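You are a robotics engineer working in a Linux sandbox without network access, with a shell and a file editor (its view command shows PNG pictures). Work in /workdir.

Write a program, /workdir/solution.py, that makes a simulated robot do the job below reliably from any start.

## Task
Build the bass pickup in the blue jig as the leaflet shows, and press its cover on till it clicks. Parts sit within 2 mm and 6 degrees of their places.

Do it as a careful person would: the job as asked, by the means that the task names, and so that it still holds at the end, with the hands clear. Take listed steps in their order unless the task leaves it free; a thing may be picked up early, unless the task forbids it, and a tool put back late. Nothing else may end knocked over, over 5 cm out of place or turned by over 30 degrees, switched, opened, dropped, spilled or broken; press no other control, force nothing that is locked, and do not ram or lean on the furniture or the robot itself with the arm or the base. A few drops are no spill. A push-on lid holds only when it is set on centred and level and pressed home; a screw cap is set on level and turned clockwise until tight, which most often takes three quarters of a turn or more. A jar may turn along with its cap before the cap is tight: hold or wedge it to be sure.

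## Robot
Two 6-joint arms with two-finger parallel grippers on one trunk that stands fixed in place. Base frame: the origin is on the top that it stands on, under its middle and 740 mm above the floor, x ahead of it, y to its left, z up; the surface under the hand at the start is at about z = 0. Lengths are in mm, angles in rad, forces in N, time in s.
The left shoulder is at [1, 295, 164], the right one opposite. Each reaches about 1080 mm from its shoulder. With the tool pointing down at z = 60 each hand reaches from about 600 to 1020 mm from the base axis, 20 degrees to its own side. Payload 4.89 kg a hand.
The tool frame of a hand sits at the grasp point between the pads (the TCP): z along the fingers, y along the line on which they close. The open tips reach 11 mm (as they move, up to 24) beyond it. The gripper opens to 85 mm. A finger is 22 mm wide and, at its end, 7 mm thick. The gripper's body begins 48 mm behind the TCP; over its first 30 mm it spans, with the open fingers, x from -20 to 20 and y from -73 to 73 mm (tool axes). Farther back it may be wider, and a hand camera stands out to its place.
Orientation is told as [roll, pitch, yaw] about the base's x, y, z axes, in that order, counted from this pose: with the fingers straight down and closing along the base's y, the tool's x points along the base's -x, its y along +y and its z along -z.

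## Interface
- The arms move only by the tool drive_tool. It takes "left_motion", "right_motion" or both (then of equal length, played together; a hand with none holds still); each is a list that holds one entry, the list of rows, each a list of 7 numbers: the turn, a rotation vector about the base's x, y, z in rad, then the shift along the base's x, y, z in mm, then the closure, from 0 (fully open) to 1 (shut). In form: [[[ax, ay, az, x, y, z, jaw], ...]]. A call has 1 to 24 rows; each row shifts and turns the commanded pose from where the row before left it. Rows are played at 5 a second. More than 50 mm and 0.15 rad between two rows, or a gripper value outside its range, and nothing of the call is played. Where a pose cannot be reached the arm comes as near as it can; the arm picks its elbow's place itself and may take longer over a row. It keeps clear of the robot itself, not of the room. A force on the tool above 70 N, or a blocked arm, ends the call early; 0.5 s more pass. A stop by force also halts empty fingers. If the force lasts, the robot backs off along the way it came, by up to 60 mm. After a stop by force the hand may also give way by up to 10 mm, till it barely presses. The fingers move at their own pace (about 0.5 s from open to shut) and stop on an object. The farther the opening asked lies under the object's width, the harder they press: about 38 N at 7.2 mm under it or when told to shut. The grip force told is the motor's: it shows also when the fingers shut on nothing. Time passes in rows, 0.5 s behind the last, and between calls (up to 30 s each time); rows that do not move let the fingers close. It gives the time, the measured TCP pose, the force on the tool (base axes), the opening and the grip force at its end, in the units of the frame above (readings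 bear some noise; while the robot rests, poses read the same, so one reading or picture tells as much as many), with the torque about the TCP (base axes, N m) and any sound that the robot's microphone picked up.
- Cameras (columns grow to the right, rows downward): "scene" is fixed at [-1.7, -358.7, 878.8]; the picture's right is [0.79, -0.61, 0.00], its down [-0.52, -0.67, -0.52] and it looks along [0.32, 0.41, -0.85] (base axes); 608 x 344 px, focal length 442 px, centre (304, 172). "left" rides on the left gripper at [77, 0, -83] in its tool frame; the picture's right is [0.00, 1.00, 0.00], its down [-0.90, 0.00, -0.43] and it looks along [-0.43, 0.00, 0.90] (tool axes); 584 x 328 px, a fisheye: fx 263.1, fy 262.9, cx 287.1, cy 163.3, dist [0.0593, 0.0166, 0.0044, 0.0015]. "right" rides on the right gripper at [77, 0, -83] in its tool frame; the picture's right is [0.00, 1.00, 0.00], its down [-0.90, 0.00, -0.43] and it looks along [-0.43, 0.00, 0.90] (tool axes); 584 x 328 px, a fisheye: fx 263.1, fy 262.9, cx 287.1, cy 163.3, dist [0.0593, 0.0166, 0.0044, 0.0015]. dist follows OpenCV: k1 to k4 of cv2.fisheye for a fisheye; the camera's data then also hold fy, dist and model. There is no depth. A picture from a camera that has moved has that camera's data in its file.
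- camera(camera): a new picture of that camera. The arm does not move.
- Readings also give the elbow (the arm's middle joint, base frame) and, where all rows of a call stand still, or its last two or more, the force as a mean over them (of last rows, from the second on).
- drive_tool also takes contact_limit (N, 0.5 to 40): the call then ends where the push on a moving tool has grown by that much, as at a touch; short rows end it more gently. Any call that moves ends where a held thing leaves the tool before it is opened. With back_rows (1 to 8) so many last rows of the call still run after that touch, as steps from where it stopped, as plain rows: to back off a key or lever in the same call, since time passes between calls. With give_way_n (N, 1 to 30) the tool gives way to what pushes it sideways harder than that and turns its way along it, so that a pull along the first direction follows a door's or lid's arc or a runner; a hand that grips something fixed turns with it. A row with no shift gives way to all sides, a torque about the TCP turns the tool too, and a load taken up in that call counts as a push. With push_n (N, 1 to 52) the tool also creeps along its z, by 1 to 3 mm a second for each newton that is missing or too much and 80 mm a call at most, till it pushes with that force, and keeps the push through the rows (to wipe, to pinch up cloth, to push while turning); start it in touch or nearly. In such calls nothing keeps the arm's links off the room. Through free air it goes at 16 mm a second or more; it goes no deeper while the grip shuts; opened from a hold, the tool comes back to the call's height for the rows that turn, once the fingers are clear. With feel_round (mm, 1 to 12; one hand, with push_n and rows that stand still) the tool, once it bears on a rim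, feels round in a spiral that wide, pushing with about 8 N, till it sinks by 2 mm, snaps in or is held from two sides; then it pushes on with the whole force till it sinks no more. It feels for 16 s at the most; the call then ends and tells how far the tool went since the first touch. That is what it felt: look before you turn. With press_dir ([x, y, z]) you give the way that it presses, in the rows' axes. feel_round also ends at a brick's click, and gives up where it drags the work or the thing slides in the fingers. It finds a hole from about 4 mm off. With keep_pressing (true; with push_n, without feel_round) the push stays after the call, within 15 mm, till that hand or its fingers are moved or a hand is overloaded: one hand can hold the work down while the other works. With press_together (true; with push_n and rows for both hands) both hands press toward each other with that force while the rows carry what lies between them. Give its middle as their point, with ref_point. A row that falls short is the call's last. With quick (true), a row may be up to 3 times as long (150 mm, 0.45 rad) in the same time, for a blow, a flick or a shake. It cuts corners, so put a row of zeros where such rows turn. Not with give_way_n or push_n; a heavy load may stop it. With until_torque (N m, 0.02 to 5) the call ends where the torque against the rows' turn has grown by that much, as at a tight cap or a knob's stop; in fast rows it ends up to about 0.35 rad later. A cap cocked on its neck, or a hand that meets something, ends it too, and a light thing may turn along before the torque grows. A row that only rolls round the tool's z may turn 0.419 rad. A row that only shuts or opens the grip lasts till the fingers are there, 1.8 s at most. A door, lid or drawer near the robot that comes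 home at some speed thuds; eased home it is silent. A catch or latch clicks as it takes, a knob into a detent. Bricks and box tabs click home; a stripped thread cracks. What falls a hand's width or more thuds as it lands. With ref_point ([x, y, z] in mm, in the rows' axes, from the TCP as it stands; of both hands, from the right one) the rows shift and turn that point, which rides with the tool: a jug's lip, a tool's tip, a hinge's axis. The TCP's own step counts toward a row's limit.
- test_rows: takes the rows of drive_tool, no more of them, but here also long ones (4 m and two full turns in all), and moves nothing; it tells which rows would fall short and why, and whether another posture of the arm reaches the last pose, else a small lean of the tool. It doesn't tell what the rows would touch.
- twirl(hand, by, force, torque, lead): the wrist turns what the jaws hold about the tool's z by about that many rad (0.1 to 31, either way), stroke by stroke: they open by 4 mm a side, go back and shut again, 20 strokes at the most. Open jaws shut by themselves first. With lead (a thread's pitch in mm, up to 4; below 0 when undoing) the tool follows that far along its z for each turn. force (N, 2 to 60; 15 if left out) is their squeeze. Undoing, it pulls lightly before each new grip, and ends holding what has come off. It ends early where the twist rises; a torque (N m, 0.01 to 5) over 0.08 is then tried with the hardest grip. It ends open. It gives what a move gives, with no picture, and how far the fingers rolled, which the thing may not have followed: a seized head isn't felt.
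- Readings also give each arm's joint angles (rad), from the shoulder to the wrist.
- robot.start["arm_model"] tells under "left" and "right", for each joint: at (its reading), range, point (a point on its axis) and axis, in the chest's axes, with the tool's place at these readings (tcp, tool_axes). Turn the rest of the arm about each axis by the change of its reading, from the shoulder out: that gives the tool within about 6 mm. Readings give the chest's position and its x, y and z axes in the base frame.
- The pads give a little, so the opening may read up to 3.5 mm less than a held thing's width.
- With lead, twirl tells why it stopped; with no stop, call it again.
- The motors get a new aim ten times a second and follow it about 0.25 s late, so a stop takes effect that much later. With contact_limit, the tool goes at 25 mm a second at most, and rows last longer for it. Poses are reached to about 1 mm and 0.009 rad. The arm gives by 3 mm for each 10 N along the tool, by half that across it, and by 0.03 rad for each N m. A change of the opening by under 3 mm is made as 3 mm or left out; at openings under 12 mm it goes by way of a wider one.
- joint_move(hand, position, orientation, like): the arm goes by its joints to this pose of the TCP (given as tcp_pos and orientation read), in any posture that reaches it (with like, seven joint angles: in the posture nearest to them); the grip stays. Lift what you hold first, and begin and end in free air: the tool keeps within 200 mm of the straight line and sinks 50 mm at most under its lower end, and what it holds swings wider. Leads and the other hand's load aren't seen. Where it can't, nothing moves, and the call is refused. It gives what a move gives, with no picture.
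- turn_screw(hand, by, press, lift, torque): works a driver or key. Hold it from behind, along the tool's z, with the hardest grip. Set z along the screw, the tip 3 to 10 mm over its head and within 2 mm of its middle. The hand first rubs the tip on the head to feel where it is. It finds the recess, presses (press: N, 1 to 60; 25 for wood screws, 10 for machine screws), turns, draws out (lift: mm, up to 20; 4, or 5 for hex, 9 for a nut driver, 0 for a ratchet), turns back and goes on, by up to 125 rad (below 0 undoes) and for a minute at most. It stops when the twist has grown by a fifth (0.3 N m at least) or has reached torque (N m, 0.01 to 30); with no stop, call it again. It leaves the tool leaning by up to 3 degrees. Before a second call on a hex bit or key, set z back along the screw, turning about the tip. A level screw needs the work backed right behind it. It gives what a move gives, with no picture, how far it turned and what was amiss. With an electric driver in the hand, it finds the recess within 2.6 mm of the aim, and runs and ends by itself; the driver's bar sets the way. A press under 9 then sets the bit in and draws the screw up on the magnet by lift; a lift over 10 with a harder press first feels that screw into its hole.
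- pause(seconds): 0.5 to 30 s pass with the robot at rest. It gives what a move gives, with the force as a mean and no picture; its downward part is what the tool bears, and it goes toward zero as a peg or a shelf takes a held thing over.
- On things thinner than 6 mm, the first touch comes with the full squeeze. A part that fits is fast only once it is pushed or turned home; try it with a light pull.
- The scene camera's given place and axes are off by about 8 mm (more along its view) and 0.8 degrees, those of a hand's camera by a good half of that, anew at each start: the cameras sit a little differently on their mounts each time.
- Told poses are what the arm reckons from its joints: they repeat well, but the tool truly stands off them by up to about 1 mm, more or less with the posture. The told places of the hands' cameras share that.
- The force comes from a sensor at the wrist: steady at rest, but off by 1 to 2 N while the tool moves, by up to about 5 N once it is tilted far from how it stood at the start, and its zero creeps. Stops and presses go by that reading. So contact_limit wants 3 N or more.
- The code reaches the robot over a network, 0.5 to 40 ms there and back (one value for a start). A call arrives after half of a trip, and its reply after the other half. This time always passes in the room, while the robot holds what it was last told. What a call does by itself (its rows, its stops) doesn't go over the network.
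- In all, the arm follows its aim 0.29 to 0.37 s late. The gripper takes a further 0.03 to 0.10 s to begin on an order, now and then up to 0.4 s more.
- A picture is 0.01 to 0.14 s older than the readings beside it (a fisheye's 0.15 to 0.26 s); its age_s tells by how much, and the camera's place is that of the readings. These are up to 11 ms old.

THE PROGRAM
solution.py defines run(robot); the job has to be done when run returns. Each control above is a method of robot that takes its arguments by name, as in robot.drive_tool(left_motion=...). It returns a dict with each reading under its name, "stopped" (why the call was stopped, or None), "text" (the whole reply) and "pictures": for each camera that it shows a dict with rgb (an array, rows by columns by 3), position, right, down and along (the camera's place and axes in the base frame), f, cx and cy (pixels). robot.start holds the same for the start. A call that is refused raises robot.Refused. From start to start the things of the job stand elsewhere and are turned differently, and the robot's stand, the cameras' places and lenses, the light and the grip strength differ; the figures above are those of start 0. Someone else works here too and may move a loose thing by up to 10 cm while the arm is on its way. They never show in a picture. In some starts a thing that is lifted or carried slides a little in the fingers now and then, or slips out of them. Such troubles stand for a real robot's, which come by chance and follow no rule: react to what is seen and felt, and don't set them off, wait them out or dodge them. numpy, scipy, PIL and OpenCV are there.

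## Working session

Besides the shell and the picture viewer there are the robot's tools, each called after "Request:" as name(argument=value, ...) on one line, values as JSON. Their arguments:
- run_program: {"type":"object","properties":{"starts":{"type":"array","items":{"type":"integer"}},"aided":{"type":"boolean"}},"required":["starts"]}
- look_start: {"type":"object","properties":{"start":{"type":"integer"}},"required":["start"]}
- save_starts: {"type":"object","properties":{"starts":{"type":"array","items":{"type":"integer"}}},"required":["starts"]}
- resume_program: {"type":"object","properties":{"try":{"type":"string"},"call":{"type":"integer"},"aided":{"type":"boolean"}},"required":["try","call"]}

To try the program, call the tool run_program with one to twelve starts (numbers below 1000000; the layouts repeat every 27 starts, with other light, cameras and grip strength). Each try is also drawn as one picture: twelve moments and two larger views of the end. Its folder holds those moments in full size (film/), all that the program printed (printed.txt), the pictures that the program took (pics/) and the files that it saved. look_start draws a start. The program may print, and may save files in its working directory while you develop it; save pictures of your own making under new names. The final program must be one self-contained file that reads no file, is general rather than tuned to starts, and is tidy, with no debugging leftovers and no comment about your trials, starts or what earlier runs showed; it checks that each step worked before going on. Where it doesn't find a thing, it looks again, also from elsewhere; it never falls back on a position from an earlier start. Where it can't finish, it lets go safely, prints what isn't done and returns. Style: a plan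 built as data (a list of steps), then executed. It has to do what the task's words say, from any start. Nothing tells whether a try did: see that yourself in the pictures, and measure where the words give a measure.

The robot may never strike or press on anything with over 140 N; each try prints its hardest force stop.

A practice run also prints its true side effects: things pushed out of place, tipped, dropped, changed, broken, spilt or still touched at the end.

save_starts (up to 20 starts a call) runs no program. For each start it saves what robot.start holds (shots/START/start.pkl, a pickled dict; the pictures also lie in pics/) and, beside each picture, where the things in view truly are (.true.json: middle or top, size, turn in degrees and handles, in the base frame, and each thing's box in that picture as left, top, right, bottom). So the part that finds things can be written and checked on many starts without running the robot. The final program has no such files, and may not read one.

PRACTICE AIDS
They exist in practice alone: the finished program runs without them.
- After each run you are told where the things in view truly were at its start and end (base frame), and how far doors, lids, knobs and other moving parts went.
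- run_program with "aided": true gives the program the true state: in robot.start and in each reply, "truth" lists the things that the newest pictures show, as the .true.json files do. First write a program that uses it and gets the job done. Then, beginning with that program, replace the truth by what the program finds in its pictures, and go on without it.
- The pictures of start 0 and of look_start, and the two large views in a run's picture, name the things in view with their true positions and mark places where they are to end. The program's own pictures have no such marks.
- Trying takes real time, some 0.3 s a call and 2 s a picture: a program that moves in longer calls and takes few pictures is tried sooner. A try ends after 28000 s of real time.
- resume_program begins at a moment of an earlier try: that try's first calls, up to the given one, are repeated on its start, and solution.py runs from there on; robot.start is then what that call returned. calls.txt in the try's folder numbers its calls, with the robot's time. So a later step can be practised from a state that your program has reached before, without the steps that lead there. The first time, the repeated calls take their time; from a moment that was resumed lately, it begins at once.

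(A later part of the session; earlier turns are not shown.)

Request:
run_program(starts=[111,132,141,144,139,142,153,154,155,156,158,140])

```text
start 111: the program ran to its end; ended at 985 s after 692 calls; force stops 0; side effects: none; picture: runs/028_start111/film.png
truly, at the start (base frame, mm): blue pickup jig middle [359.0, 138.0, 17.0], turned 177.0 degrees; brass baseplate middle [460.0, 290.0, 25.0], turned -90.0 degrees; white spacer frame middle [347.0, 290.0, 18.0], turned -90.0 degrees; grey magnet bar middle [265.0, 290.0, 18.0], turned -90.0 degrees; copper-wound coil middle [353.0, -120.0, 15.0], turned -90.0 degrees; white spacer frame middle [391.0, 290.0, 18.0], turned -90.0 degrees; grey magnet bar middle [307.0, 290.0, 18.0], turned -90.0 degrees; copper-wound coil middle [405.0, -120.0, 15.0], turned -90.0 degrees; steel pole piece middle [432.0, -22.0, 10.0], turned -64.0 degrees; steel pole piece middle [373.0, -24.0, 10.0], turned -129.0 degrees; steel pole piece middle [230.0, -156.0, 18.0], turned 83.0 degrees; steel pole piece middle [219.0, -130.0, 10.0], turned 3.0 degrees; steel pole piece middle [275.0, -219.0, 10.0], turned 97.0 degrees; steel pole piece middle [281.0, -23.0, 10.0], turned -56.0 degrees; steel pole piece middle [327.0, -30.0, 9.0], turned -105.0 degrees; steel pole piece middle [233.0, -195.0, 18.0], turned -71.0 degrees
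truly, at the end (base frame, mm): blue pickup jig middle [359.0, 138.0, 17.0], turned 177.0 degrees; brass baseplate middle [359.0, 139.0, 38.0], turned -3.0 degrees; white spacer frame middle [358.0, 126.0, 34.0], turned -3.0 degrees; grey magnet bar middle [359.0, 126.0, 34.0], turned -3.0 degrees; copper-wound coil middle [358.0, 127.0, 43.0], turned -3.0 degrees; white spacer frame middle [360.0, 151.0, 34.0], turned -3.0 degrees; grey magnet bar middle [360.0, 152.0, 34.0], turned -3.0 degrees; copper-wound coil middle [360.0, 152.0, 43.0], turned -3.0 degrees; steel pole piece middle [377.0, 125.0, 46.0], turned -67.0 degrees; steel pole piece middle [395.0, 124.0, 46.0], turned -132.0 degrees; steel pole piece middle [323.0, 128.0, 46.0], turned 80.0 degrees; steel pole piece middle [341.0, 128.0, 46.0], turned 90.0 degrees; steel pole piece middle [324.0, 154.0, 46.0], turned -60.0 degrees; steel pole piece middle [359.0, 127.0, 46.0], turned 30.0 degrees; steel pole piece middle [360.0, 152.0, 46.0], turned -11.0 degrees; steel pole piece middle [396.0, 149.0, 46.0], turned -75.0 degrees
far coil: the coil slipped out of the fingers
near coil: the coil slipped out of the fingers
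near pole piece 3: the pole piece slipped out of the fingers
The pickup is built and its cover is on.

start 132: the program ran to its end; ended at 974 s after 676 calls; force stops 0; side effects: none; picture: runs/028_start132/film.png
truly, at the start (base frame, mm): blue pickup jig middle [278.0, 138.0, 17.0], turned 73.0 degrees; brass baseplate middle [466.0, 394.0, 18.0], turned 178.0 degrees; white spacer frame middle [297.0, 340.0, 18.0], turned -90.0 degrees; grey magnet bar middle [215.0, 340.0, 18.0], turned -90.0 degrees; copper-wound coil middle [303.0, -70.0, 15.0], turned -90.0 degrees; white spacer frame middle [341.0, 340.0, 18.0], turned -90.0 degrees; grey magnet bar middle [257.0, 340.0, 18.0], turned -90.0 degrees; copper-wound coil middle [355.0, -70.0, 15.0], turned -90.0 degrees; steel pole piece middle [173.0, 3.0, 10.0], turned -39.0 degrees; steel pole piece middle [294.0, -168.0, 10.0], turned 171.0 degrees; steel pole piece middle [209.0, -196.0, 10.0], turned 175.0 degrees; steel pole piece middle [150.0, -63.0, 10.0], turned 160.0 degrees; steel pole piece middle [44.0, -209.0, 10.0], turned -19.0 degrees; steel pole piece middle [186.0, -39.0, 18.0], turned -62.0 degrees; steel pole piece middle [313.0, 19.0, 10.0], turned 30.0 degrees; steel pole piece middle [272.0, -198.0, 10.0], turned 127.0 degrees
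truly, at the end (base frame, mm): blue pickup jig middle [278.0, 138.0, 17.0], turned 73.0 degrees; brass baseplate middle [278.0, 138.0, 38.0], turned -107.0 degrees; white spacer frame middle [267.0, 141.0, 34.0], turned -107.0 degrees; grey magnet bar middle [291.0, 135.0, 34.0], turned -107.0 degrees; copper-wound coil middle [266.0, 142.0, 43.0], turned -107.0 degrees; white spacer frame middle [291.0, 135.0, 34.0], turned -107.0 degrees; grey magnet bar middle [268.0, 142.0, 34.0], turned -107.0 degrees; copper-wound coil middle [291.0, 135.0, 43.0], turned -107.0 degrees; steel pole piece middle [255.0, 107.0, 46.0], turned -55.0 degrees; steel pole piece middle [261.0, 124.0, 46.0], turned -56.0 degrees; steel pole piece middle [296.0, 153.0, 46.0], turned 36.0 degrees; black pickup cover middle [278.0, 138.0, 42.0], turned -107.0 degrees
near spacer: the spacer slipped out of the fingers
near coil: the coil slipped out of the fingers
far pole piece 4: the pole piece slipped out of the fingers
The pickup is built and its cover is on.

start 141: the program ran to its end; ended at 858 s after 602 calls; force stops 0; side effects: none; picture: runs/028_start141/film.png
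truly, at the start (base frame, mm): blue pickup jig middle [251.0, 157.0, 17.0], turned 169.0 degrees; brass baseplate middle [410.0, 340.0, 25.0], turned -90.0 degrees; white spacer frame middle [297.0, 340.0, 18.0], turned -90.0 degrees; grey magnet bar middle [215.0, 340.0, 18.0], turned -90.0 degrees; copper-wound coil middle [303.0, -70.0, 15.0], turned -90.0 degrees; white spacer frame middle [341.0, 340.0, 18.0], turned -90.0 degrees; grey magnet bar middle [257.0, 340.0, 18.0], turned -90.0 degrees; copper-wound coil middle [355.0, -70.0, 15.0], turned -90.0 degrees; steel pole piece middle [348.0, -152.0, 18.0], turned -21.0 degrees; steel pole piece middle [183.0, -18.0, 18.0], turned 131.0 degrees; steel pole piece middle [170.0, -77.0, 10.0], turned -9.0 degrees; steel pole piece middle [170.0, -142.0, 10.0], turned 66.0 degrees; steel pole piece middle [118.0, -201.0, 10.0], turned 171.0 degrees; steel pole piece middle [293.0, -168.0, 10.0], turned 119.0 degrees; steel pole piece middle [352.0, 26.0, 10.0], turned -13.0 degrees; steel pole piece middle [183.0, -194.0, 10.0], turned -167.0 degrees
truly, at the end (base frame, mm): blue pickup jig middle [251.0, 157.0, 17.0], turned 169.0 degrees; brass baseplate middle [252.0, 158.0, 38.0], turned -11.0 degrees; white spacer frame middle [254.0, 170.0, 34.0], turned -11.0 degrees; grey magnet bar middle [254.0, 170.0, 34.0], turned -10.0 degrees; copper-wound coil middle [250.0, 145.0, 43.0], turned -11.0 degrees; white spacer frame middle [250.0, 145.0, 34.0], turned -11.0 degrees; grey magnet bar middle [250.0, 146.0, 34.0], turned -11.0 degrees; copper-wound coil middle [254.0, 169.0, 43.0], turned -11.0 degrees; steel pole piece middle [290.0, 163.0, 46.0], turned -9.0 degrees; steel pole piece middle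 [272.0, 166.0, 46.0], turned 109.0 degrees; steel pole piece middle [285.0, 138.0, 46.0], turned -24.0 degrees; steel pole piece middle [254.0, 169.0, 46.0], turned 98.0 degrees; black pickup cover middle [252.0, 158.0, 42.0], turned -11.0 degrees
far spacer: the spacer slipped out of the fingers
near magnet: the magnet slipped out of the fingers
far pole piece 3: the pole piece slipped out of the fingers
The pickup is built and its cover is on.

start 144: the program ran to its end; ended at 950 s after 650 calls; force stops 0; side effects: none; picture: runs/028_start144/film.png
truly, at the start (base frame, mm): blue pickup jig middle [407.0, 76.0, 17.0], turned 91.0 degrees; brass baseplate middle [460.0, 290.0, 25.0], turned -90.0 degrees; white spacer frame middle [347.0, 290.0, 18.0], turned -90.0 degrees; grey magnet bar middle [265.0, 290.0, 18.0], turned -90.0 degrees; copper-wound coil middle [353.0, -120.0, 15.0], turned -90.0 degrees; white spacer frame middle [391.0, 290.0, 18.0], turned -90.0 degrees; grey magnet bar middle [307.0, 290.0, 18.0], turned -90.0 degrees; copper-wound coil middle [405.0, -120.0, 15.0], turned -90.0 degrees; steel pole piece middle [237.0, -90.0, 18.0], turned 1.0 degrees; steel pole piece middle [406.0, -198.0, 18.0], turned 99.0 degrees; steel pole piece middle [205.0, -150.0, 10.0], turned -136.0 degrees; steel pole piece middle [278.0, -262.0, 10.0], turned -179.0 degrees; steel pole piece middle [231.0, -146.0, 18.0], turned 58.0 degrees; steel pole piece middle [376.0, -39.0, 18.0], turned -65.0 degrees; steel pole piece middle [427.0, -29.0, 10.0], turned 152.0 degrees; steel pole piece middle [319.0, -218.0, 10.0], turned 91.0 degrees
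truly, at the end (base frame, mm): blue pickup jig middle [407.0, 76.0, 17.0], turned 91.0 degrees; brass baseplate middle [408.0, 77.0, 38.0], turned -89.0 degrees; white spacer frame middle [420.0, 78.0, 34.0], turned -89.0 degrees; grey magnet bar middle [421.0, 78.0, 34.0], turned -88.0 degrees; copper-wound coil middle [420.0, 78.0, 43.0], turned -89.0 degrees; white spacer frame middle [395.0, 77.0, 34.0], turned -89.0 degrees; grey magnet bar middle [395.0, 77.0, 34.0], turned -89.0 degrees; copper-wound coil middle [395.0, 77.0, 43.0], turned -89.0 degrees; steel pole piece middle [395.0, 77.0, 46.0], turned 2.0 degrees; steel pole piece middle [395.0, 113.0, 46.0], turned 102.0 degrees; steel pole piece middle [421.0, 60.0, 46.0], turned -134.0 degrees; steel pole piece middle [420.0, 96.0, 46.0], turned -178.0 degrees; steel pole piece middle [395.0, 95.0, 46.0], turned 60.0 degrees; steel pole piece middle [396.0, 59.0, 46.0], turned -96.0 degrees; steel pole piece middle [396.0, 41.0, 46.0], turned 153.0 degrees; steel pole piece middle [421.0, 41.0, 46.0], turned 92.0 degrees
baseplate: the baseplate slipped out of the fingers
baseplate: the baseplate slipped out of the fingers
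near coil: the coil slipped out of the fingers
far pole piece 2: the pole piece slipped out of the fingers
The pickup is built and its cover is on.

start 139: the program ran to its end; ended at 299 s after 186 calls; force stops 0; side effects: none; picture: runs/028_start139/film.png
truly, at the start (base frame, mm): blue pickup jig middle [326.0, -35.0, 17.0], turned -165.0 degrees; brass baseplate middle [460.0, 140.0, 25.0], turned -90.0 degrees; white spacer frame middle [347.0, 140.0, 18.0], turned -90.0 degrees; grey magnet bar middle [265.0, 140.0, 18.0], turned -90.0 degrees; copper-wound coil middle [353.0, -270.0, 15.0], turned -90.0 degrees; white spacer frame middle [391.0, 140.0, 18.0], turned -90.0 degrees; grey magnet bar middle [307.0, 140.0, 18.0], turned -90.0 degrees; copper-wound coil middle [405.0, -270.0, 15.0], turned -90.0 degrees; steel pole piece middle [388.0, -369.0, 10.0], turned -90.0 degrees; steel pole piece middle [293.0, -171.0, 10.0], turned 36.0 degrees; steel pole piece middle [201.0, -347.0, 10.0], turned -125.0 degrees; steel pole piece middle [173.0, -412.0, 10.0], turned 136.0 degrees; steel pole piece middle [330.0, -399.0, 10.0], turned 41.0 degrees; steel pole piece middle [262.0, -169.0, 5.0], turned 180.0 degrees; steel pole piece middle [354.0, -354.0, 18.0], turned -69.0 degrees; steel pole piece middle [295.0, -412.0, 10.0], turned 153.0 degrees
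truly, at the end (base frame, mm): blue pickup jig middle [326.0, -35.0, 17.0], turned -165.0 degrees; brass baseplate middle [326.0, -35.0, 38.0], turned 15.0 degrees; white spacer frame middle [329.0, -47.0, 34.0], turned -165.0 degrees; grey magnet bar middle [265.0, 140.0, 18.0], turned -90.0 degrees; copper-wound coil middle [353.0, -270.0, 15.0], turned -90.0 degrees; white spacer frame middle [323.0, 28.0, 8.0], turned -165.0 degrees; grey magnet bar middle [307.0, 140.0, 18.0], turned -90.0 degrees; copper-wound coil middle [405.0, -270.0, 15.0], turned -90.0 degrees; steel pole piece middle [388.0, -369.0, 10.0], turned -90.0 degrees; steel pole piece middle [293.0, -171.0, 10.0], turned 36.0 degrees; steel pole piece middle [201.0, -347.0, 10.0], turned -125.0 degrees; steel pole piece middle [173.0, -412.0, 10.0], turned 136.0 degrees; steel pole piece middle [330.0, -399.0, 10.0], turned 41.0 degrees; steel pole piece middle [262.0, -169.0, 5.0], turned 180.0 degrees; steel pole piece middle [354.0, -354.0, 18.0], turned -69.0 degrees; steel pole piece middle [295.0, -412.0, 10.0], turned 153.0 degrees
baseplate: the baseplate slipped out of the fingers
near spacer: the spacer slipped out of the fingers
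Stopped: there is no spacer that a hand can take
Not done: near spacer, far magnet, near magnet, far coil, near coil, far pole piece 1, far pole piece 2, far pole piece 3, far pole piece 4, far pole piece 5, near pole piece 1, near pole piece 2, near pole piece 3, near pole piece 4, near pole piece 5, cover

start 142: the program ran to its end; ended at 1059 s after 753 calls; force stops 0; side effects: none; picture: runs/028_start142/film.png
truly, at the start (base frame, mm): blue pickup jig middle [385.0, -155.0, 17.0], turned -146.0 degrees; brass baseplate middle [460.0, 40.0, 25.0], turned -90.0 degrees; white spacer frame middle [347.0, 40.0, 18.0], turned -90.0 degrees; grey magnet bar middle [265.0, 40.0, 18.0], turned -90.0 degrees; copper-wound coil middle [353.0, -370.0, 15.0], turned -90.0 degrees; white spacer frame middle [391.0, 40.0, 18.0], turned -90.0 degrees; grey magnet bar middle [307.0, 40.0, 18.0], turned -90.0 degrees; copper-wound coil middle [405.0, -370.0, 15.0], turned -90.0 degrees; steel pole piece middle [268.0, -276.0, 10.0], turned -128.0 degrees; steel pole piece middle [322.0, -357.0, 18.0], turned -84.0 degrees; steel pole piece middle [280.0, -500.0, 10.0], turned 166.0 degrees; steel pole piece middle [317.0, -468.0, 10.0], turned -168.0 degrees; steel pole piece middle [234.0, -435.0, 18.0], turned 15.0 degrees; steel pole piece middle [426.0, -468.0, 5.0], turned 1.0 degrees; steel pole piece middle [314.0, -277.0, 10.0], turned 118.0 degrees; steel pole piece middle [222.0, -410.0, 9.0], turned 168.0 degrees
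truly, at the end (base frame, mm): blue pickup jig middle [385.0, -155.0, 17.0], turned -146.0 degrees; brass baseplate middle [386.0, -155.0, 38.0], turned -146.0 degrees; white spacer frame middle [378.0, -145.0, 34.0], turned -146.0 degrees; grey magnet bar middle [378.0, -144.0, 34.0], turned 34.0 degrees; copper-wound coil middle [379.0, -145.0, 43.0], turned -147.0 degrees; white spacer frame middle [393.0, -166.0, 34.0], turned -146.0 degrees; grey magnet bar middle [393.0, -166.0, 34.0], turned -146.0 degrees; copper-wound coil middle [393.0, -166.0, 43.0], turned -146.0 degrees; steel pole piece middle [409.0, -156.0, 46.0], turned 177.0 degrees; steel pole piece middle [394.0, -166.0, 46.0], turned -95.0 degrees; steel pole piece middle [409.0, -125.0, 46.0], turned 178.0 degrees; steel pole piece middle [363.0, -185.0, 46.0], turned 135.0 degrees; steel pole piece middle [379.0, -176.0, 46.0], turned 27.0 degrees; steel pole piece middle [350.0, -164.0, 46.0], turned 134.0 degrees; steel pole piece middle [423.0, -145.0, 46.0], turned 63.0 degrees; steel pole piece middle [379.0, -145.0, 46.0], turned -154.0 degrees
far magnet: the magnet slipped out of the fingers
near magnet: the magnet slipped out of the fingers
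near pole piece 2: the pole piece slipped out of the fingers
The pickup is built and its cover is on.

start 153: the program ran to its end; ended at 1229 s after 810 calls; force stops 0; side effects: none; picture: runs/028_start153/film.png
truly, at the start (base frame, mm): blue pickup jig middle [310.0, 135.0, 17.0], turned -90.0 degrees; brass baseplate middle [449.0, 416.0, 18.0], turned -13.0 degrees; white spacer frame middle [297.0, 340.0, 18.0], turned -90.0 degrees; grey magnet bar middle [215.0, 340.0, 18.0], turned -90.0 degrees; copper-wound coil middle [303.0, -70.0, 15.0], turned -90.0 degrees; white spacer frame middle [341.0, 340.0, 18.0], turned -90.0 degrees; grey magnet bar middle [257.0, 340.0, 18.0], turned -90.0 degrees; copper-wound coil middle [355.0, -70.0, 15.0], turned -90.0 degrees; steel pole piece middle [244.0, 24.0, 10.0], turned -149.0 degrees; steel pole piece middle [315.0, -161.0, 10.0], turned 176.0 degrees; steel pole piece middle [148.0, -131.0, 10.0], turned -159.0 degrees; steel pole piece middle [233.0, -215.0, 10.0], turned -121.0 degrees; steel pole piece middle [153.0, -82.0, 10.0], turned -105.0 degrees; steel pole piece middle [154.0, -52.0, 10.0], turned -39.0 degrees; steel pole piece middle [329.0, 25.0, 5.0], turned -180.0 degrees; steel pole piece middle [250.0, -70.0, 18.0], turned -180.0 degrees
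truly, at the end (base frame, mm): blue pickup jig middle [310.0, 135.0, 17.0], turned -90.0 degrees; brass baseplate middle [311.0, 136.0, 38.0], turned -90.0 degrees; white spacer frame middle [299.0, 136.0, 34.0], turned -90.0 degrees; grey magnet bar middle [299.0, 136.0, 34.0], turned -90.0 degrees; copper-wound coil middle [324.0, 136.0, 43.0], turned -90.0 degrees; white spacer frame middle [323.0, 136.0, 34.0], turned -90.0 degrees; grey magnet bar middle [324.0, 135.0, 34.0], turned -90.0 degrees; copper-wound coil middle [298.0, 136.0, 43.0], turned -90.0 degrees; steel pole piece middle [323.0, 172.0, 46.0], turned -148.0 degrees; steel pole piece middle [298.0, 100.0, 46.0], turned -171.0 degrees; steel pole piece middle [324.0, 154.0, 46.0], turned 102.0 degrees; steel pole piece middle [324.0, 118.0, 46.0], turned -91.0 degrees; black pickup cover middle [311.0, 136.0, 42.0], turned -90.0 degrees
far spacer: the spacer slipped out of the fingers
near spacer: the spacer slipped out of the fingers
far pole piece 2: the pole piece slipped out of the fingers
near pole piece 4: the pole piece did not go in
The pickup is built and its cover is on.

start 154: the program ran to its end; ended at 1632 s after 1146 calls; force stops 0; side effects: none; picture: runs/028_start154/film.png
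truly, at the start (base frame, mm): blue pickup jig middle [310.0, 135.0, 17.0], turned -90.0 degrees; brass baseplate middle [443.0, 404.0, 20.0], turned 17.0 degrees; white spacer frame middle [297.0, 340.0, 18.0], turned -90.0 degrees; grey magnet bar middle [215.0, 340.0, 18.0], turned -90.0 degrees; copper-wound coil middle [303.0, -70.0, 15.0], turned -90.0 degrees; white spacer frame middle [341.0, 340.0, 18.0], turned -90.0 degrees; grey magnet bar middle [257.0, 340.0, 18.0], turned -90.0 degrees; copper-wound coil middle [355.0, -70.0, 15.0], turned -90.0 degrees; steel pole piece middle [393.0, 25.0, 10.0], turned 121.0 degrees; steel pole piece middle [180.0, 26.0, 10.0], turned 120.0 degrees; steel pole piece middle [149.0, -63.0, 10.0], turned 109.0 degrees; steel pole piece middle [211.0, -71.0, 18.0], turned -9.0 degrees; steel pole piece middle [269.0, -183.0, 10.0], turned -21.0 degrees; steel pole piece middle [320.0, -150.0, 18.0], turned 96.0 degrees; steel pole piece middle [186.0, -35.0, 18.0], turned 101.0 degrees; steel pole piece middle [168.0, -168.0, 10.0], turned 2.0 degrees
truly, at the end (base frame, mm): blue pickup jig middle [310.0, 135.0, 17.0], turned -90.0 degrees; brass baseplate middle [309.0, 134.0, 38.0], turned 90.0 degrees; white spacer frame middle [297.0, 134.0, 34.0], turned -90.0 degrees; grey magnet bar middle [296.0, 135.0, 34.0], turned -90.0 degrees; copper-wound coil middle [321.0, 134.0, 43.0], turned -90.0 degrees; white spacer frame middle [322.0, 134.0, 34.0], turned -90.0 degrees; grey magnet bar middle [321.0, 134.0, 34.0], turned -90.0 degrees; copper-wound coil middle [297.0, 134.0, 43.0], turned -90.0 degrees; steel pole piece middle [321.0, 170.0, 46.0], turned 125.0 degrees; steel pole piece middle [321.0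, 151.0, 46.0], turned 125.0 degrees; steel pole piece middle [321.0, 115.0, 46.0], turned 111.0 degrees; steel pole piece middle [297.0, 171.0, 46.0], turned -50.0 degrees; steel pole piece middle [440.0, 182.0, 5.0], turned 85.0 degrees; steel pole piece middle [321.0, 133.0, 46.0], turned 102.0 degrees; black pickup cover middle [416.0, -69.0, 19.0], turned -90.0 degrees
far magnet: the magnet slipped out of the fingers
far pole piece 5: the pole piece slipped out of the fingers
near pole piece 5: the pole piece is no longer where it was
near pole piece 5: the pole piece slipped out of the fingers
near pole piece 5: the pole piece slipped out of the fingers
near pole piece 5: the pole piece slipped out of the fingers
near pole piece 5: the pole piece slipped out of the fingers
near pole piece 5: the pole piece slipped out of the fingers
near pole piece 5: the pole piece slipped out of the fingers
near pole piece 5: the pole piece slipped out of the fingers
near pole piece 5: the hand met something before it got to the pole piece
near pole piece 5: the hand met something before it got to the pole piece
near pole piece 5: the fingers missed the pole piece
near pole piece 5: the fingers missed the pole piece
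near pole piece 5: the pole piece slipped out of the fingers
near pole piece 5: the fingers missed the pole piece
Stopped: the near pole piece 5 could not be fitted
Not done: near pole piece 5, cover

start 155: the program ran to its end; ended at 983 s after 710 calls; force stops 0; side effects: none; picture: runs/028_start155/film.png
truly, at the start (base frame, mm): blue pickup jig middle [307.0, 85.0, 17.0], turned 47.0 degrees; brass baseplate middle [505.0, 378.0, 17.0], turned 140.0 degrees; white spacer frame middle [347.0, 290.0, 18.0], turned -90.0 degrees; grey magnet bar middle [265.0, 290.0, 18.0], turned -90.0 degrees; copper-wound coil middle [353.0, -120.0, 15.0], turned -90.0 degrees; white spacer frame middle [391.0, 290.0, 18.0], turned -90.0 degrees; grey magnet bar middle [307.0, 290.0, 18.0], turned -90.0 degrees; copper-wound coil middle [405.0, -120.0, 15.0], turned -90.0 degrees; steel pole piece middle [330.0, -45.0, 18.0], turned 165.0 degrees; steel pole piece middle [260.0, -88.0, 18.0], turned -180.0 degrees; steel pole piece middle [123.0, -225.0, 10.0], turned -72.0 degrees; steel pole piece middle [195.0, -225.0, 10.0], turned -12.0 degrees; steel pole piece middle [198.0, -184.0, 10.0], turned 12.0 degrees; steel pole piece middle [425.0, -25.0, 10.0], turned 83.0 degrees; steel pole piece middle [384.0, -213.0, 10.0], turned -8.0 degrees; steel pole piece middle [240.0, -256.0, 10.0], turned -4.0 degrees
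truly, at the end (base frame, mm): blue pickup jig middle [307.0, 85.0, 17.0], turned 47.0 degrees; brass baseplate middle [307.0, 85.0, 38.0], turned -133.0 degrees; white spacer frame middle [298.0, 94.0, 34.0], turned -133.0 degrees; grey magnet bar middle [317.0, 77.0, 34.0], turned 48.0 degrees; copper-wound coil middle [297.0, 94.0, 43.0], turned -133.0 degrees; white spacer frame middle [317.0, 77.0, 34.0], turned -133.0 degrees; copper-wound coil middle [317.0, 77.0, 43.0], turned -133.0 degrees; steel pole piece middle [273.0, 67.0, 46.0], turned 168.0 degrees; steel pole piece middle [285.0, 81.0, 46.0], turned -177.0 degrees; steel pole piece middle [298.0, 94.0, 46.0], turned 82.0 degrees; steel pole piece middle [292.0, 51.0, 46.0], turned -52.0 degrees; black pickup cover middle [307.0, 85.0, 42.0], turned 47.0 degrees
near magnet: the magnet slipped out of the fingers
near pole piece 5: the pole piece slipped out of the fingers
near pole piece 5: the pole piece slipped out of the fingers
cover: the cover slipped out of the fingers
The pickup is built and its cover is on.

start 156: the program ran to its end; ended at 626 s after 388 calls; force stops 0; side effects: none; picture: runs/028_start156/film.png
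truly, at the start (base frame, mm): blue pickup jig middle [319.0, 92.0, 17.0], turned 125.0 degrees; brass baseplate middle [460.0, 290.0, 25.0], turned -90.0 degrees; white spacer frame middle [347.0, 290.0, 18.0], turned -90.0 degrees; grey magnet bar middle [265.0, 290.0, 18.0], turned -90.0 degrees; copper-wound coil middle [353.0, -120.0, 15.0], turned -90.0 degrees; white spacer frame middle [391.0, 290.0, 18.0], turned -90.0 degrees; grey magnet bar middle [307.0, 290.0, 18.0], turned -90.0 degrees; copper-wound coil middle [405.0, -120.0, 15.0], turned -90.0 degrees; steel pole piece middle [346.0, -43.0, 18.0], turned 110.0 degrees; steel pole piece middle [281.0, -16.0, 5.0], turned -177.0 degrees; steel pole piece middle [207.0, -127.0, 10.0], turned 95.0 degrees; steel pole piece middle [288.0, -214.0, 10.0], turned 126.0 degrees; steel pole piece middle [229.0, -263.0, 10.0], turned -174.0 degrees; steel pole piece middle [311.0, -30.0, 10.0], turned 95.0 degrees; steel pole piece middle [451.0, -200.0, 18.0], turned -163.0 degrees; steel pole piece middle [316.0, -243.0, 10.0], turned 88.0 degrees
truly, at the end (base frame, mm): blue pickup jig middle [319.0, 92.0, 17.0], turned 125.0 degrees; brass baseplate middle [320.0, 92.0, 38.0], turned -55.0 degrees; white spacer frame middle [309.0, 85.0, 34.0], turned -55.0 degrees; grey magnet bar middle [310.0, 85.0, 34.0], turned -55.0 degrees; copper-wound coil middle [353.0, -120.0, 15.0], turned -90.0 degrees; white spacer frame middle [330.0, 99.0, 34.0], turned -55.0 degrees; grey magnet bar middle [328.0, 190.0, 6.0], turned -10.0 degrees; copper-wound coil middle [405.0, -120.0, 15.0], turned -90.0 degrees; steel pole piece middle [346.0, -43.0, 18.0], turned 110.0 degrees; steel pole piece middle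 [281.0, -16.0, 5.0], turned -177.0 degrees; steel pole piece middle [207.0, -127.0, 10.0], turned 95.0 degrees; steel pole piece middle [288.0, -214.0, 10.0], turned 126.0 degrees; steel pole piece middle [229.0, -263.0, 10.0], turned -174.0 degrees; steel pole piece middle [311.0, -30.0, 10.0], turned 95.0 degrees; steel pole piece middle [451.0, -200.0, 18.0], turned -163.0 degrees; steel pole piece middle [316.0, -243.0, 10.0], turned 88.0 degrees
baseplate: the baseplate slipped out of the fingers
far magnet: the magnet slipped out of the fingers
Stopped: there is no magnet that a hand can take
Not done: near magnet, far coil, near coil, far pole piece 1, far pole piece 2, far pole piece 3, far pole piece 4, far pole piece 5, near pole piece 1, near pole piece 2, near pole piece 3, near pole piece 4, near pole piece 5, cover

start 158: the program ran to its end; ended at 472 s after 313 calls; force stops 0; side effects: none; picture: runs/028_start158/film.png
truly, at the start (base frame, mm): blue pickup jig middle [298.0, 140.0, 17.0], turned 67.0 degrees; brass baseplate middle [410.0, 340.0, 25.0], turned -90.0 degrees; white spacer frame middle [297.0, 340.0, 18.0], turned -90.0 degrees; grey magnet bar middle [215.0, 340.0, 18.0], turned -90.0 degrees; copper-wound coil middle [303.0, -70.0, 15.0], turned -90.0 degrees; white spacer frame middle [341.0, 340.0, 18.0], turned -90.0 degrees; grey magnet bar middle [257.0, 340.0, 18.0], turned -90.0 degrees; copper-wound coil middle [355.0, -70.0, 15.0], turned -90.0 degrees; steel pole piece middle [340.0, -163.0, 10.0], turned 33.0 degrees; steel pole piece middle [417.0, 28.0, 10.0], turned 150.0 degrees; steel pole piece middle [153.0, -198.0, 10.0], turned -13.0 degrees; steel pole piece middle [158.0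, -81.0, 10.0], turned 85.0 degrees; steel pole piece middle [198.0, -199.0, 10.0], turned -132.0 degrees; steel pole piece middle [312.0, -170.0, 10.0], turned -176.0 degrees; steel pole piece middle [184.0, -30.0, 18.0], turned 41.0 degrees; steel pole piece middle [283.0, -162.0, 9.0], turned 109.0 degrees
truly, at the end (base frame, mm): blue pickup jig middle [298.0, 140.0, 17.0], turned 67.0 degrees; brass baseplate middle [299.0, 140.0, 38.0], turned -113.0 degrees; white spacer frame middle [287.0, 146.0, 34.0], turned -113.0 degrees; grey magnet bar middle [287.0, 146.0, 34.0], turned -112.0 degrees; copper-wound coil middle [303.0, -70.0, 15.0], turned -90.0 degrees; white spacer frame middle [310.0, 135.0, 34.0], turned -113.0 degrees; grey magnet bar middle [220.0, 180.0, 3.0], turned -115.0 degrees; copper-wound coil middle [355.0, -70.0, 15.0], turned -90.0 degrees; steel pole piece middle [340.0, -163.0, 10.0], turned 33.0 degrees; steel pole piece middle [417.0, 28.0, 10.0], turned 150.0 degrees; steel pole piece middle [153.0, -198.0, 10.0], turned -13.0 degrees; steel pole piece middle [158.0, -81.0, 10.0], turned 85.0 degrees; steel pole piece middle [198.0, -199.0, 10.0], turned -132.0 degrees; steel pole piece middle [312.0, -170.0, 10.0], turned -176.0 degrees; steel pole piece middle [184.0, -30.0, 18.0], turned 41.0 degrees; steel pole piece middle [283.0, -162.0, 9.0], turned 109.0 degrees
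far magnet: the magnet slipped out of the fingers
far magnet: the magnet slipped out of the fingers
far magnet: the magnet slipped out of the fingers
far magnet: the magnet slipped out of the fingers
Stopped: there is no magnet that a hand can take
Not done: near magnet, far coil, near coil, far pole piece 1, far pole piece 2, far pole piece 3, far pole piece 4, far pole piece 5, near pole piece 1, near pole piece 2, near pole piece 3, near pole piece 4, near pole piece 5, cover

start 140: the program ran to its end; ended at 1552 s after 1064 calls; force stops 0; side effects: sl tee was pushed out of place; picture: runs/028_start140/film.png
truly, at the start (base frame, mm): blue pickup jig middle [314.0, 52.0, 17.0], turned 174.0 degrees; brass baseplate middle [460.0, 290.0, 25.0], turned -90.0 degrees; white spacer frame middle [347.0, 290.0, 18.0], turned -90.0 degrees; grey magnet bar middle [265.0, 290.0, 18.0], turned -90.0 degrees; copper-wound coil middle [353.0, -120.0, 15.0], turned -90.0 degrees; white spacer frame middle [391.0, 290.0, 18.0], turned -90.0 degrees; grey magnet bar middle [307.0, 290.0, 18.0], turned -90.0 degrees; copper-wound coil middle [405.0, -120.0, 15.0], turned -90.0 degrees; steel pole piece middle [351.0, -42.0, 18.0], turned 84.0 degrees; steel pole piece middle [375.0, -219.0, 10.0], turned -78.0 degrees; steel pole piece middle [279.0, -244.0, 10.0], turned -14.0 degrees; steel pole piece middle [199.0, -119.0, 10.0], turned -55.0 degrees; steel pole piece middle [235.0, -241.0, 10.0], turned -160.0 degrees; steel pole piece middle [485.0, -203.0, 18.0], turned 113.0 degrees; steel pole piece middle [514.0, -205.0, 10.0], turned 169.0 degrees; steel pole piece middle [200.0, -202.0, 10.0], turned -11.0 degrees
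truly, at the end (base frame, mm): blue pickup jig middle [314.0, 52.0, 17.0], turned 175.0 degrees; brass baseplate middle [315.0, 53.0, 38.0], turned -6.0 degrees; white spacer frame middle [314.0, 40.0, 34.0], turned -6.0 degrees; grey magnet bar middle [316.0, 65.0, 34.0], turned -6.0 degrees; copper-wound coil middle [314.0, 40.0, 43.0], turned -5.0 degrees; white spacer frame middle [316.0, 65.0, 34.0], turned -6.0 degrees; grey magnet bar middle [314.0, 40.0, 34.0], turned -6.0 degrees; copper-wound coil middle [316.0, 64.0, 43.0], turned -6.0 degrees; steel pole piece middle [350.0, 37.0, 46.0], turned 76.0 degrees; steel pole piece middle [352.0, 61.0, 46.0], turned 6.0 degrees; steel pole piece middle [317.0, 65.0, 46.0], turned -18.0 degrees; steel pole piece middle [314.0, 40.0, 46.0], turned -62.0 degrees; steel pole piece middle [298.0, 67.0, 46.0], turned -174.0 degrees; steel pole piece middle [334.0, 62.0, 46.0], turned -174.0 degrees; steel pole piece middle [507.0, -180.0, 5.0], turned -167.0 degrees; steel pole piece middle [278.0, 44.0, 46.0], turned 94.0 degrees
far spacer: the spacer slipped out of the fingers
near coil: the coil slipped out of the fingers
far pole piece 5: the pole piece slipped out of the fingers
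near pole piece 2: the pole piece is no longer where it was
near pole piece 5: the hand met something before it got to the pole piece
near pole piece 5: the pole piece slipped out of the fingers
near pole piece 5: the hand met something before it got to the pole piece
near pole piece 5: the hand met something before it got to the pole piece
near pole piece 5: the fingers missed the pole piece
near pole piece 5: the fingers missed the pole piece
near pole piece 5: the fingers missed the pole piece
near pole piece 5: the fingers missed the pole piece
near pole piece 5: the pole piece slipped out of the fingers
near pole piece 5: the pole piece slipped out of the fingers
near pole piece 5: the pole piece slipped out of the fingers
near pole piece 5: the pole piece slipped out of the fingers
near pole piece 5: the pole piece slipped out of the fingers
near pole piece 5: the pole piece slipped out of the fingers
Stopped: the near pole piece 5 could not be fitted
Not done: near pole piece 5, cover
```

```bash
cd /workdir && ls && wc -l src/* && python summ.py runs/028 | head -150
```

```text
base.py
build.py
cal.pkl
cam0.py
cfg.py
dev.py
dev_collect.py
dump.py
e1.py
e10.py
e11.py
e12.py
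e13.py
e14.py
e15.py
e2.py
e3.py
e4.py
e5.py
e6.py
e7.py
e8.py
e9.py
ed.py
exp1.py
explore.py
jigfit.pkl
jigfit2.pkl
jigfit3.pkl
m1.py
m2.py
m3.py
meas.py
mont.py
off.py
offrun.py
parts.pkl
pics
poles.pkl
poles_before_wb.pkl
poles_keep.pkl
rep.py
runs
shots
sol_dev_keep.py
solution.py
src
src_old1
src_old2
src_old3
src_old4
src_old5
src_old6
start0
startposes.pkl
summ.py
t1.py
t10.py
t11.py
t12.py
t13.py
t14.py
t15.py
t16.py
t17.py
t18.py
t19.py
t2.py
t20.py
t21.py
t22.py
t23.py
t24.py
t25.py
t26.py
t27.py
t28.py
t29.py
t3.py
t30.py
t31.py
t32.py
t33.py
t34.py
t35.py
t36.py
t37.py
t38.py
t39.py
t4.py
t40.py
t41.py
t42.py
t43.py
t44.py
t45.py
t46.py
t47.py
t48.py
t49.py
t5.py
t50.py
t51.py
t52.py
t53.py
t54.py
t55.py
t56.py
t57.py
t58.py
t59.py
t6.py
t60.py
t61.py
t62.py
t63.py
t7.py
t70.py
t71.py
t8.py
t9.py
t_trays.py
v
   337 src/1_shapes.py
   406 src/2_vision.py
   275 src/3_motion.py
   256 src/4_finding.py
   115 src/5_grips.py
   241 src/6_scout.py
   424 src/7_job.py
    30 src/8_plan.py
  2084 total
028_start111 last step 17 END calls 692 cpu 91 MB 356 | 4slide[0.53 0.92] 4x 4slide[0.51 0.88] 5DROP 
      [far coil: the coil slipped out of the fingers] 6DROP 
      [near coil: the coil slipped out of the fingers] 14DROP 
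      [near pole piece 3: the pole piece slipped out of the fingers] 14search(m0) 14sd 15sd 15sd 16sd 16sd 17:snap 
      [The pickup is built and its cover is on.]
028_start132 last step 17 END calls 676 cpu 89 MB 356 | 0L 0slide[0.68 0.81] 0slide[0.58 0.55] 2DROP 
      [near spacer: the spacer slipped out of the fingers] 
       seek spacer missing 0  [339.95 339.72  14.74   0.19  -0.09  90.13] 0.93 2search(m0) 6DROP 
      [near coil: the coil slipped out of the fingers] 
       seek coil missing 0  [353.81 -70.3    8.04   0.04  -0.05  89.94] 0.94 6search(m0) 8g1.02 10DROP 
      [far pole piece 4: the pole piece slipped out of the fingers] 10tamp[-4.52] 10search(m0) 14look? 15sd 16look? 17:snap 
      [The pickup is built and its cover is on.]
028_start139 last step 2 END calls 186 cpu 67 MB 350 | 0DROP 
      [baseplate: the baseplate slipped out of the fingers] 
       seek baseplate missing 0  [459.53 138.46  14.75   0.03   0.21  89.09] 0.98 0search(m0) 2DROP 
      [near spacer: the spacer slipped out of the fingers] 2tamp[2.17 1.97 1.77] 
       seek spacer missing 0 tumbled [324.38  26.42   4.86 -27.98  -0.02  14.79] 0.97 2search(m0) 
       review spacer missing 0 poles missing 0 
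      [Stopped: there is no spacer that a hand can take] 
      [Not done: near spacer, far magnet, near magnet, far coil, near coil, far pole piece 1, far pole piece 2, far pole piece 3, far pole piece 4, far pole piece 5, near pole piece 1, near pole piece 2, near pole piece 3, near pole piece 4, near pole piece 5, cover]
028_start140 last step 16 END calls 1064 cpu 163 MB 349 | 1DROP 
      [far spacer: the spacer slipped out of the fingers] 1tamp[-3.67] 
       seek spacer missing 0  [330.33 139.12  12.24   4.79  12.07 108.56] 0.9 1search(m0) 3slide[0.76 0.82] 6DROP 
      [near coil: the coil slipped out of the fingers] 
       seek coil missing 0  [ 404.53 -119.14    7.87    0.12    0.11   89.9 ] 0.99 6search(m0) 9g1.29 
      [far pole piece 5: the pole piece slipped out of the fingers] 11search(m0) 
      [near pole piece 2: the pole piece is no longer where it was] 13search(m0) 
      [near pole piece 5: the hand met something before it got to the pole piece] 16search(m0) 
      [near pole piece 5: the pole piece slipped out of the fingers] 16search(m0) 16STOPPED 16STOPPED 
      [near pole piece 5: the hand met something before it got to the pole piece] 16search(m0) 16STOPPED 16STOPPED 
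      [near pole piece 5: the hand met something before it got to the pole piece] 16search(m0) 
      [near pole piece 5: the fingers missed the pole piece] 16search(m0) 
      [near pole piece 5: the fingers missed the pole piece] 16search(m0) 
      [near pole piece 5: the fingers missed the pole piece] 16search(m0) 
      [near pole piece 5: the fingers missed the pole piece] 16search(m0) 
      [near pole piece 5: the pole piece slipped out of the fingers] 16search(m0) 
      [near pole piece 5: the pole piece slipped out of the fingers] 16search(m0) 
      [near pole piece 5: the pole piece slipped out of the fingers] 16search(m0) 
      [near pole piece 5: the pole piece slipped out of the fingers] 16search(m0) 
      [near pole piece 5: the pole piece slipped out of the fingers] 16search(m0) 
      [near pole piece 5: the pole piece slipped out of the fingers] 
      [Stopped: the near pole piece 5 could not be fitted] 
      [Not done: near pole piece 5, cover]
028_start141 last step 17 END calls 602 cpu 80 MB 351 | 1DROP 
      [far spacer: the spacer slipped out of the fingers] 
       seek spacer missing 0  [287.12 304.3   11.35 -16.24  -0.18  99.81] 0.91 1search(m0) 
       review spacer missing 0 poles missing 0 
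       seek spacer missing 0  [287.17 286.04  11.69 -21.68   0.37  99.59] 0.94 2search(m0) 
       drag from [287.12 304.3   11.35 -16.24  -0.18  99.81] by [ -0.05 -25.     0.  ] 2sd 4DROP 
      [near magnet: the magnet slipped out of the fingers] 7g-1.14 9DROP 
      [far pole piece 3: the pole piece slipped out of the fingers] 11g1.44 17:snap 
      [The pickup is built and its cover is on.]
028_start142 last step 17 END calls 753 cpu 115 MB 1127 | 3DROP 
      [far magnet: the magnet slipped out of the fingers] 
       seek magnet missing 0  [276.38 -19.62   6.34   4.1    1.   162.95] 0.97 3search(m0) 
       review magnet missing 0 poles missing 0 
       seek magnet missing 0  [241.81 -19.72   6.67  -0.14   0.04 163.12] 1.0 4search(m0) 
       drag from [276.38 -19.62   6.34   4.1    1.   162.95] by [-35.    -0.04   0.  ] 4DROP 
      [near magnet: the magnet slipped out of the fingers] 8look? 10sd 13DROP 
      [near pole piece 2: the pole piece slipped out of the fingers] 13search(m0) 14sd 14g1.09 15sd 15sd 16sd 16sd 17:snap 
      [The pickup is built and its cover is on.]
028_start144 last step 17 END calls 650 cpu 104 MB 349 | 0DROP 
      [baseplate: the baseplate slipped out of the fingers] 
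       seek baseplate missing 0 tumbled [325.07  73.28  -0.52   0.24  -0.28  91.58] 1.0 0search(m0) 
      [baseplate: the baseplate slipped out of the fingers] 
       seek baseplate missing 0 tumbled [300.81  77.53  -0.47   0.42  -0.05 111.9 ] 1.0 0search(m0) 0sd 0slide[0.58 0.52] 0slide[0.39 0.39] 5slide[0.4  0.82] 6DROP 
      [near coil: the coil slipped out of the fingers] 8DROP 
      [far pole piece 2: the pole piece slipped out of the fingers] 8search(m0) 14g-1.47 16sd 17:snap 
      [The pickup is built and its cover is on.]
028_start153 last step 17 END calls 810 cpu 118 MB 350 | 0L 0slide[0.45 0.48] 0slide[0.32 0.45] 1DROP 
      [far spacer: the spacer slipped out of the fingers] 
       seek spacer missing 0 tumbled [302.49 313.52  12.45  22.26   0.24  93.74] 0.83 1search(m0) 
       review spacer missing 0 poles missing 0 
       seek spacer missing 0  [302.7  313.6   12.06  20.01  -0.27  93.26] 0.81 2search(m0) 
       drag from [302.49 313.52  12.45  22.26   0.24  93.74] by [  0.05 -35.     0.  ] 
       seek spacer missing 0 tumbled [303.59 294.21  12.1   20.27   0.63  94.16] 0.81 2search(m0) 
       drag from [302.7  313.6   12.06  20.01  -0.27  93.26] by [  0.05 -35.     0.  ] 
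       seek spacer missing 0 tumbled [296.81 286.25  11.99  21.61  -0.09  93.94] 0.81 2search(m0) 
       drag from [303.59 294.21  12.1   20.27   0.63  94.16] by [-10.59 -10.62   0.  ] 2DROP 
      [near spacer: the spacer slipped out of the fingers] 
       seek spacer missing 0  [292.   287.63  12.05 -16.15  -0.02  94.17] 0.88 2search(m0) 2sd 8DROP 
      [far pole piece 2: the pole piece slipped out of the fingers] 8tamp[-3.42] 8search(m0) 8g2.24 8feel 15g-1.46 15x 
      [near pole piece 4: the pole piece did not go in] 15sd 16sd 16sd 16g1.25 17:snap 
      [The pickup is built and its cover is on.]
028_start154 last step 16 END calls 1146 cpu 246 MB 414 | 0L 0slide[0.77 0.84] 0slide[0.58 0.57] 0tamp[ 3.54 -0.06] 3DROP 
      [far magnet: the magnet slipped out of the fingers] 3tamp[10.42  0.92] 3look? 
       seek magnet missing 0 tumbled [312.21 184.1   36.41   8.42   0.37  88.71] 0.89 3search(m0) 3sd 4slide[0.57 0.73] 4x 8g1.6 11DROP 
      [far pole piece 5: the pole piece slipped out of the fingers] 11search(m0) 11g1.08 12sd 15sd 15sd 15g1.63 
       review pole piece missing 0 poles missing 0 
      [near pole piece 5: the pole piece is no longer where it was] 16search(m0) 
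      [near pole piece 5: the pole piece slipped out of the fingers] 16search(m0) 
      [near pole piece 5: the pole piece slipped out of the fingers] 16search(m0) 
      [near pole piece 5: the pole piece slipped out of the fingers] 16search(m0) 
      [near pole piece 5: the pole piece slipped out of the fingers] 16search(m0) 
      [near pole piece 5: the pole piece slipped out of the fingers] 16search(m0) 
      [near pole piece 5: the pole piece slipped out of the fingers] 16search(m0) 
      [near pole piece 5: the pole piece slipped out of the fingers] 16search(m0) 
      [near pole piece 5: the hand met something before it got to the pole piece] 16search(m0) 
      [near pole piece 5: the hand met something before it got to the pole piece] 16search(m0) 
      [near pole piece 5: the fingers missed the pole piece] 16search(m0) 
      [near pole piece 5: the fingers missed the pole piece] 16search(m0) 
      [near pole piece 5: the pole piece slipped out of the fingers] 16search(m0) 
      [near pole piece 5: the fingers missed the pole piece] 
      [Stopped: the near pole piece 5 could not be fitted] 
      [Not done: near pole piece 5, cover]
028_start155 last step 17 END calls 710 cpu 81 MB 354 | 0L 0slide[0.78 0.97] 0slide[0.84 0.87] 0tamp[ 3.4  3.  -0.5] 4DROP 
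      [near magnet: the magnet slipped out of the fingers] 
       seek magnet missing 0  [272.99 287.76  10.22  -7.27  -5.6   93.64] 1.0 4search(m0) 4slide[0.58 0.76] 4x 11feel 13g-1.18 16DROP 
      [near pole piece 5: the pole piece slipped out of the fingers] 16search(m0) 
      [near pole piece 5: the pole piece slipped out of the fingers] 16search(m0) 16sd 17DROP 
      [cover: the cover slipped out of the fingers] 
       seek cover missing 0  [ 465.56 -120.7     7.94   -0.09    0.11   89.78] 0.88 17search(m0) 17:snap 
      [The pickup is built and its cover is on.]
028_start156 last step 4 END calls 388 cpu 146 MB 444 | 
      [baseplate: the baseplate slipped out of the fingers] 
       seek baseplate missing 0  [386.52 143.24   3.92  -1.27  -2.78 124.1 ] 1.0 0search(m0) 3DROP 
      [far magnet: the magnet slipped out of the fingers] 
       seek magnet missing 0  [264.11 289.36  16.07  -9.24   0.53  87.93] 0.8 3search(m0) 
       review magnet missing 0 poles missing 0 
       seek magnet missing 1  [263.86 290.51  13.96  -0.31   0.24  90.33] 0.49 
       seek magnet missing 1  [263.86 290.51  13.96  -0.31   0.24  90.33] 0.47 
       seek magnet missing 1  [263.86 290.51  13.96  -0.31   0.24  90.33] 0.57 
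       seek magnet missing 1  [263.86 290.51  13.96  -0.31   0.24  90.33] 0.59 3search(m1) 
       drag from [264.11 289.36  16.07  -9.24   0.53  87.93] by [  0.04 -25.     0.  ] 
       seek magnet missing 0 tumbled [313.52 191.22   5.28  91.49  -1.57 177.63] 0.79 4search(m0) 
       review magnet missing 0 poles missing 0 
       seek magnet missing 0  [308.09  85.51  31.9   11.09   1.05 125.51] 0.82 4search(m0) 
       drag from [313.52 191.22   5.28  91.49  -1.57 177.63] by [24.65 -4.16  0.  ] 
      [Stopped: there is no magnet that a hand can take] 
      [Not done: near magnet, far coil, near coil, far pole piece 1, far pole piece 2, far pole piece 3, far pole piece 4, far pole piece 5, near pole piece 1, near pole piece 2, near pole piece 3, near pole piece 4, near pole piece 5, cover]
028_start158 last step 4 END calls 313 cpu 61 MB 350 | 3DROP 
      [far magnet: the magnet slipped out of the fingers] 
       seek magnet missing 0  [257.6  340.16  14.05  -0.03  -0.01  90.05] 0.9 3search(m0) 
      [far magnet: the magnet slipped out of the fingers] 
       seek magnet missing 0  [258.6  340.16  14.33   0.02   0.06  90.  ] 0.83 3search(m0) 
      [far magnet: the magnet slipped out of the fingers] 3tamp[-4.92] 
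       seek magnet missing 0  [219.49 193.07  -1.32  -0.31   0.72  93.3 ] 0.91 3search(m0) 
      [far magnet: the magnet slipped out of the fingers] 3tamp[-4.22] 
       seek magnet missing 0  [219.44 180.34  -1.79   0.32  -0.31  65.26] 0.94 3search(m0) 
       review magnet missing 0 poles missing 0 
      [Stopped: there is no magnet that a hand can take] 
      [Not done: near magnet, far coil, near coil, far pole piece 1, far pole piece 2, far pole piece 3, far pole piece 4, far pole piece 5, near pole piece 1, near pole piece 2, near pole piece 3, near pole piece 4, near pole piece 5, cover]
```

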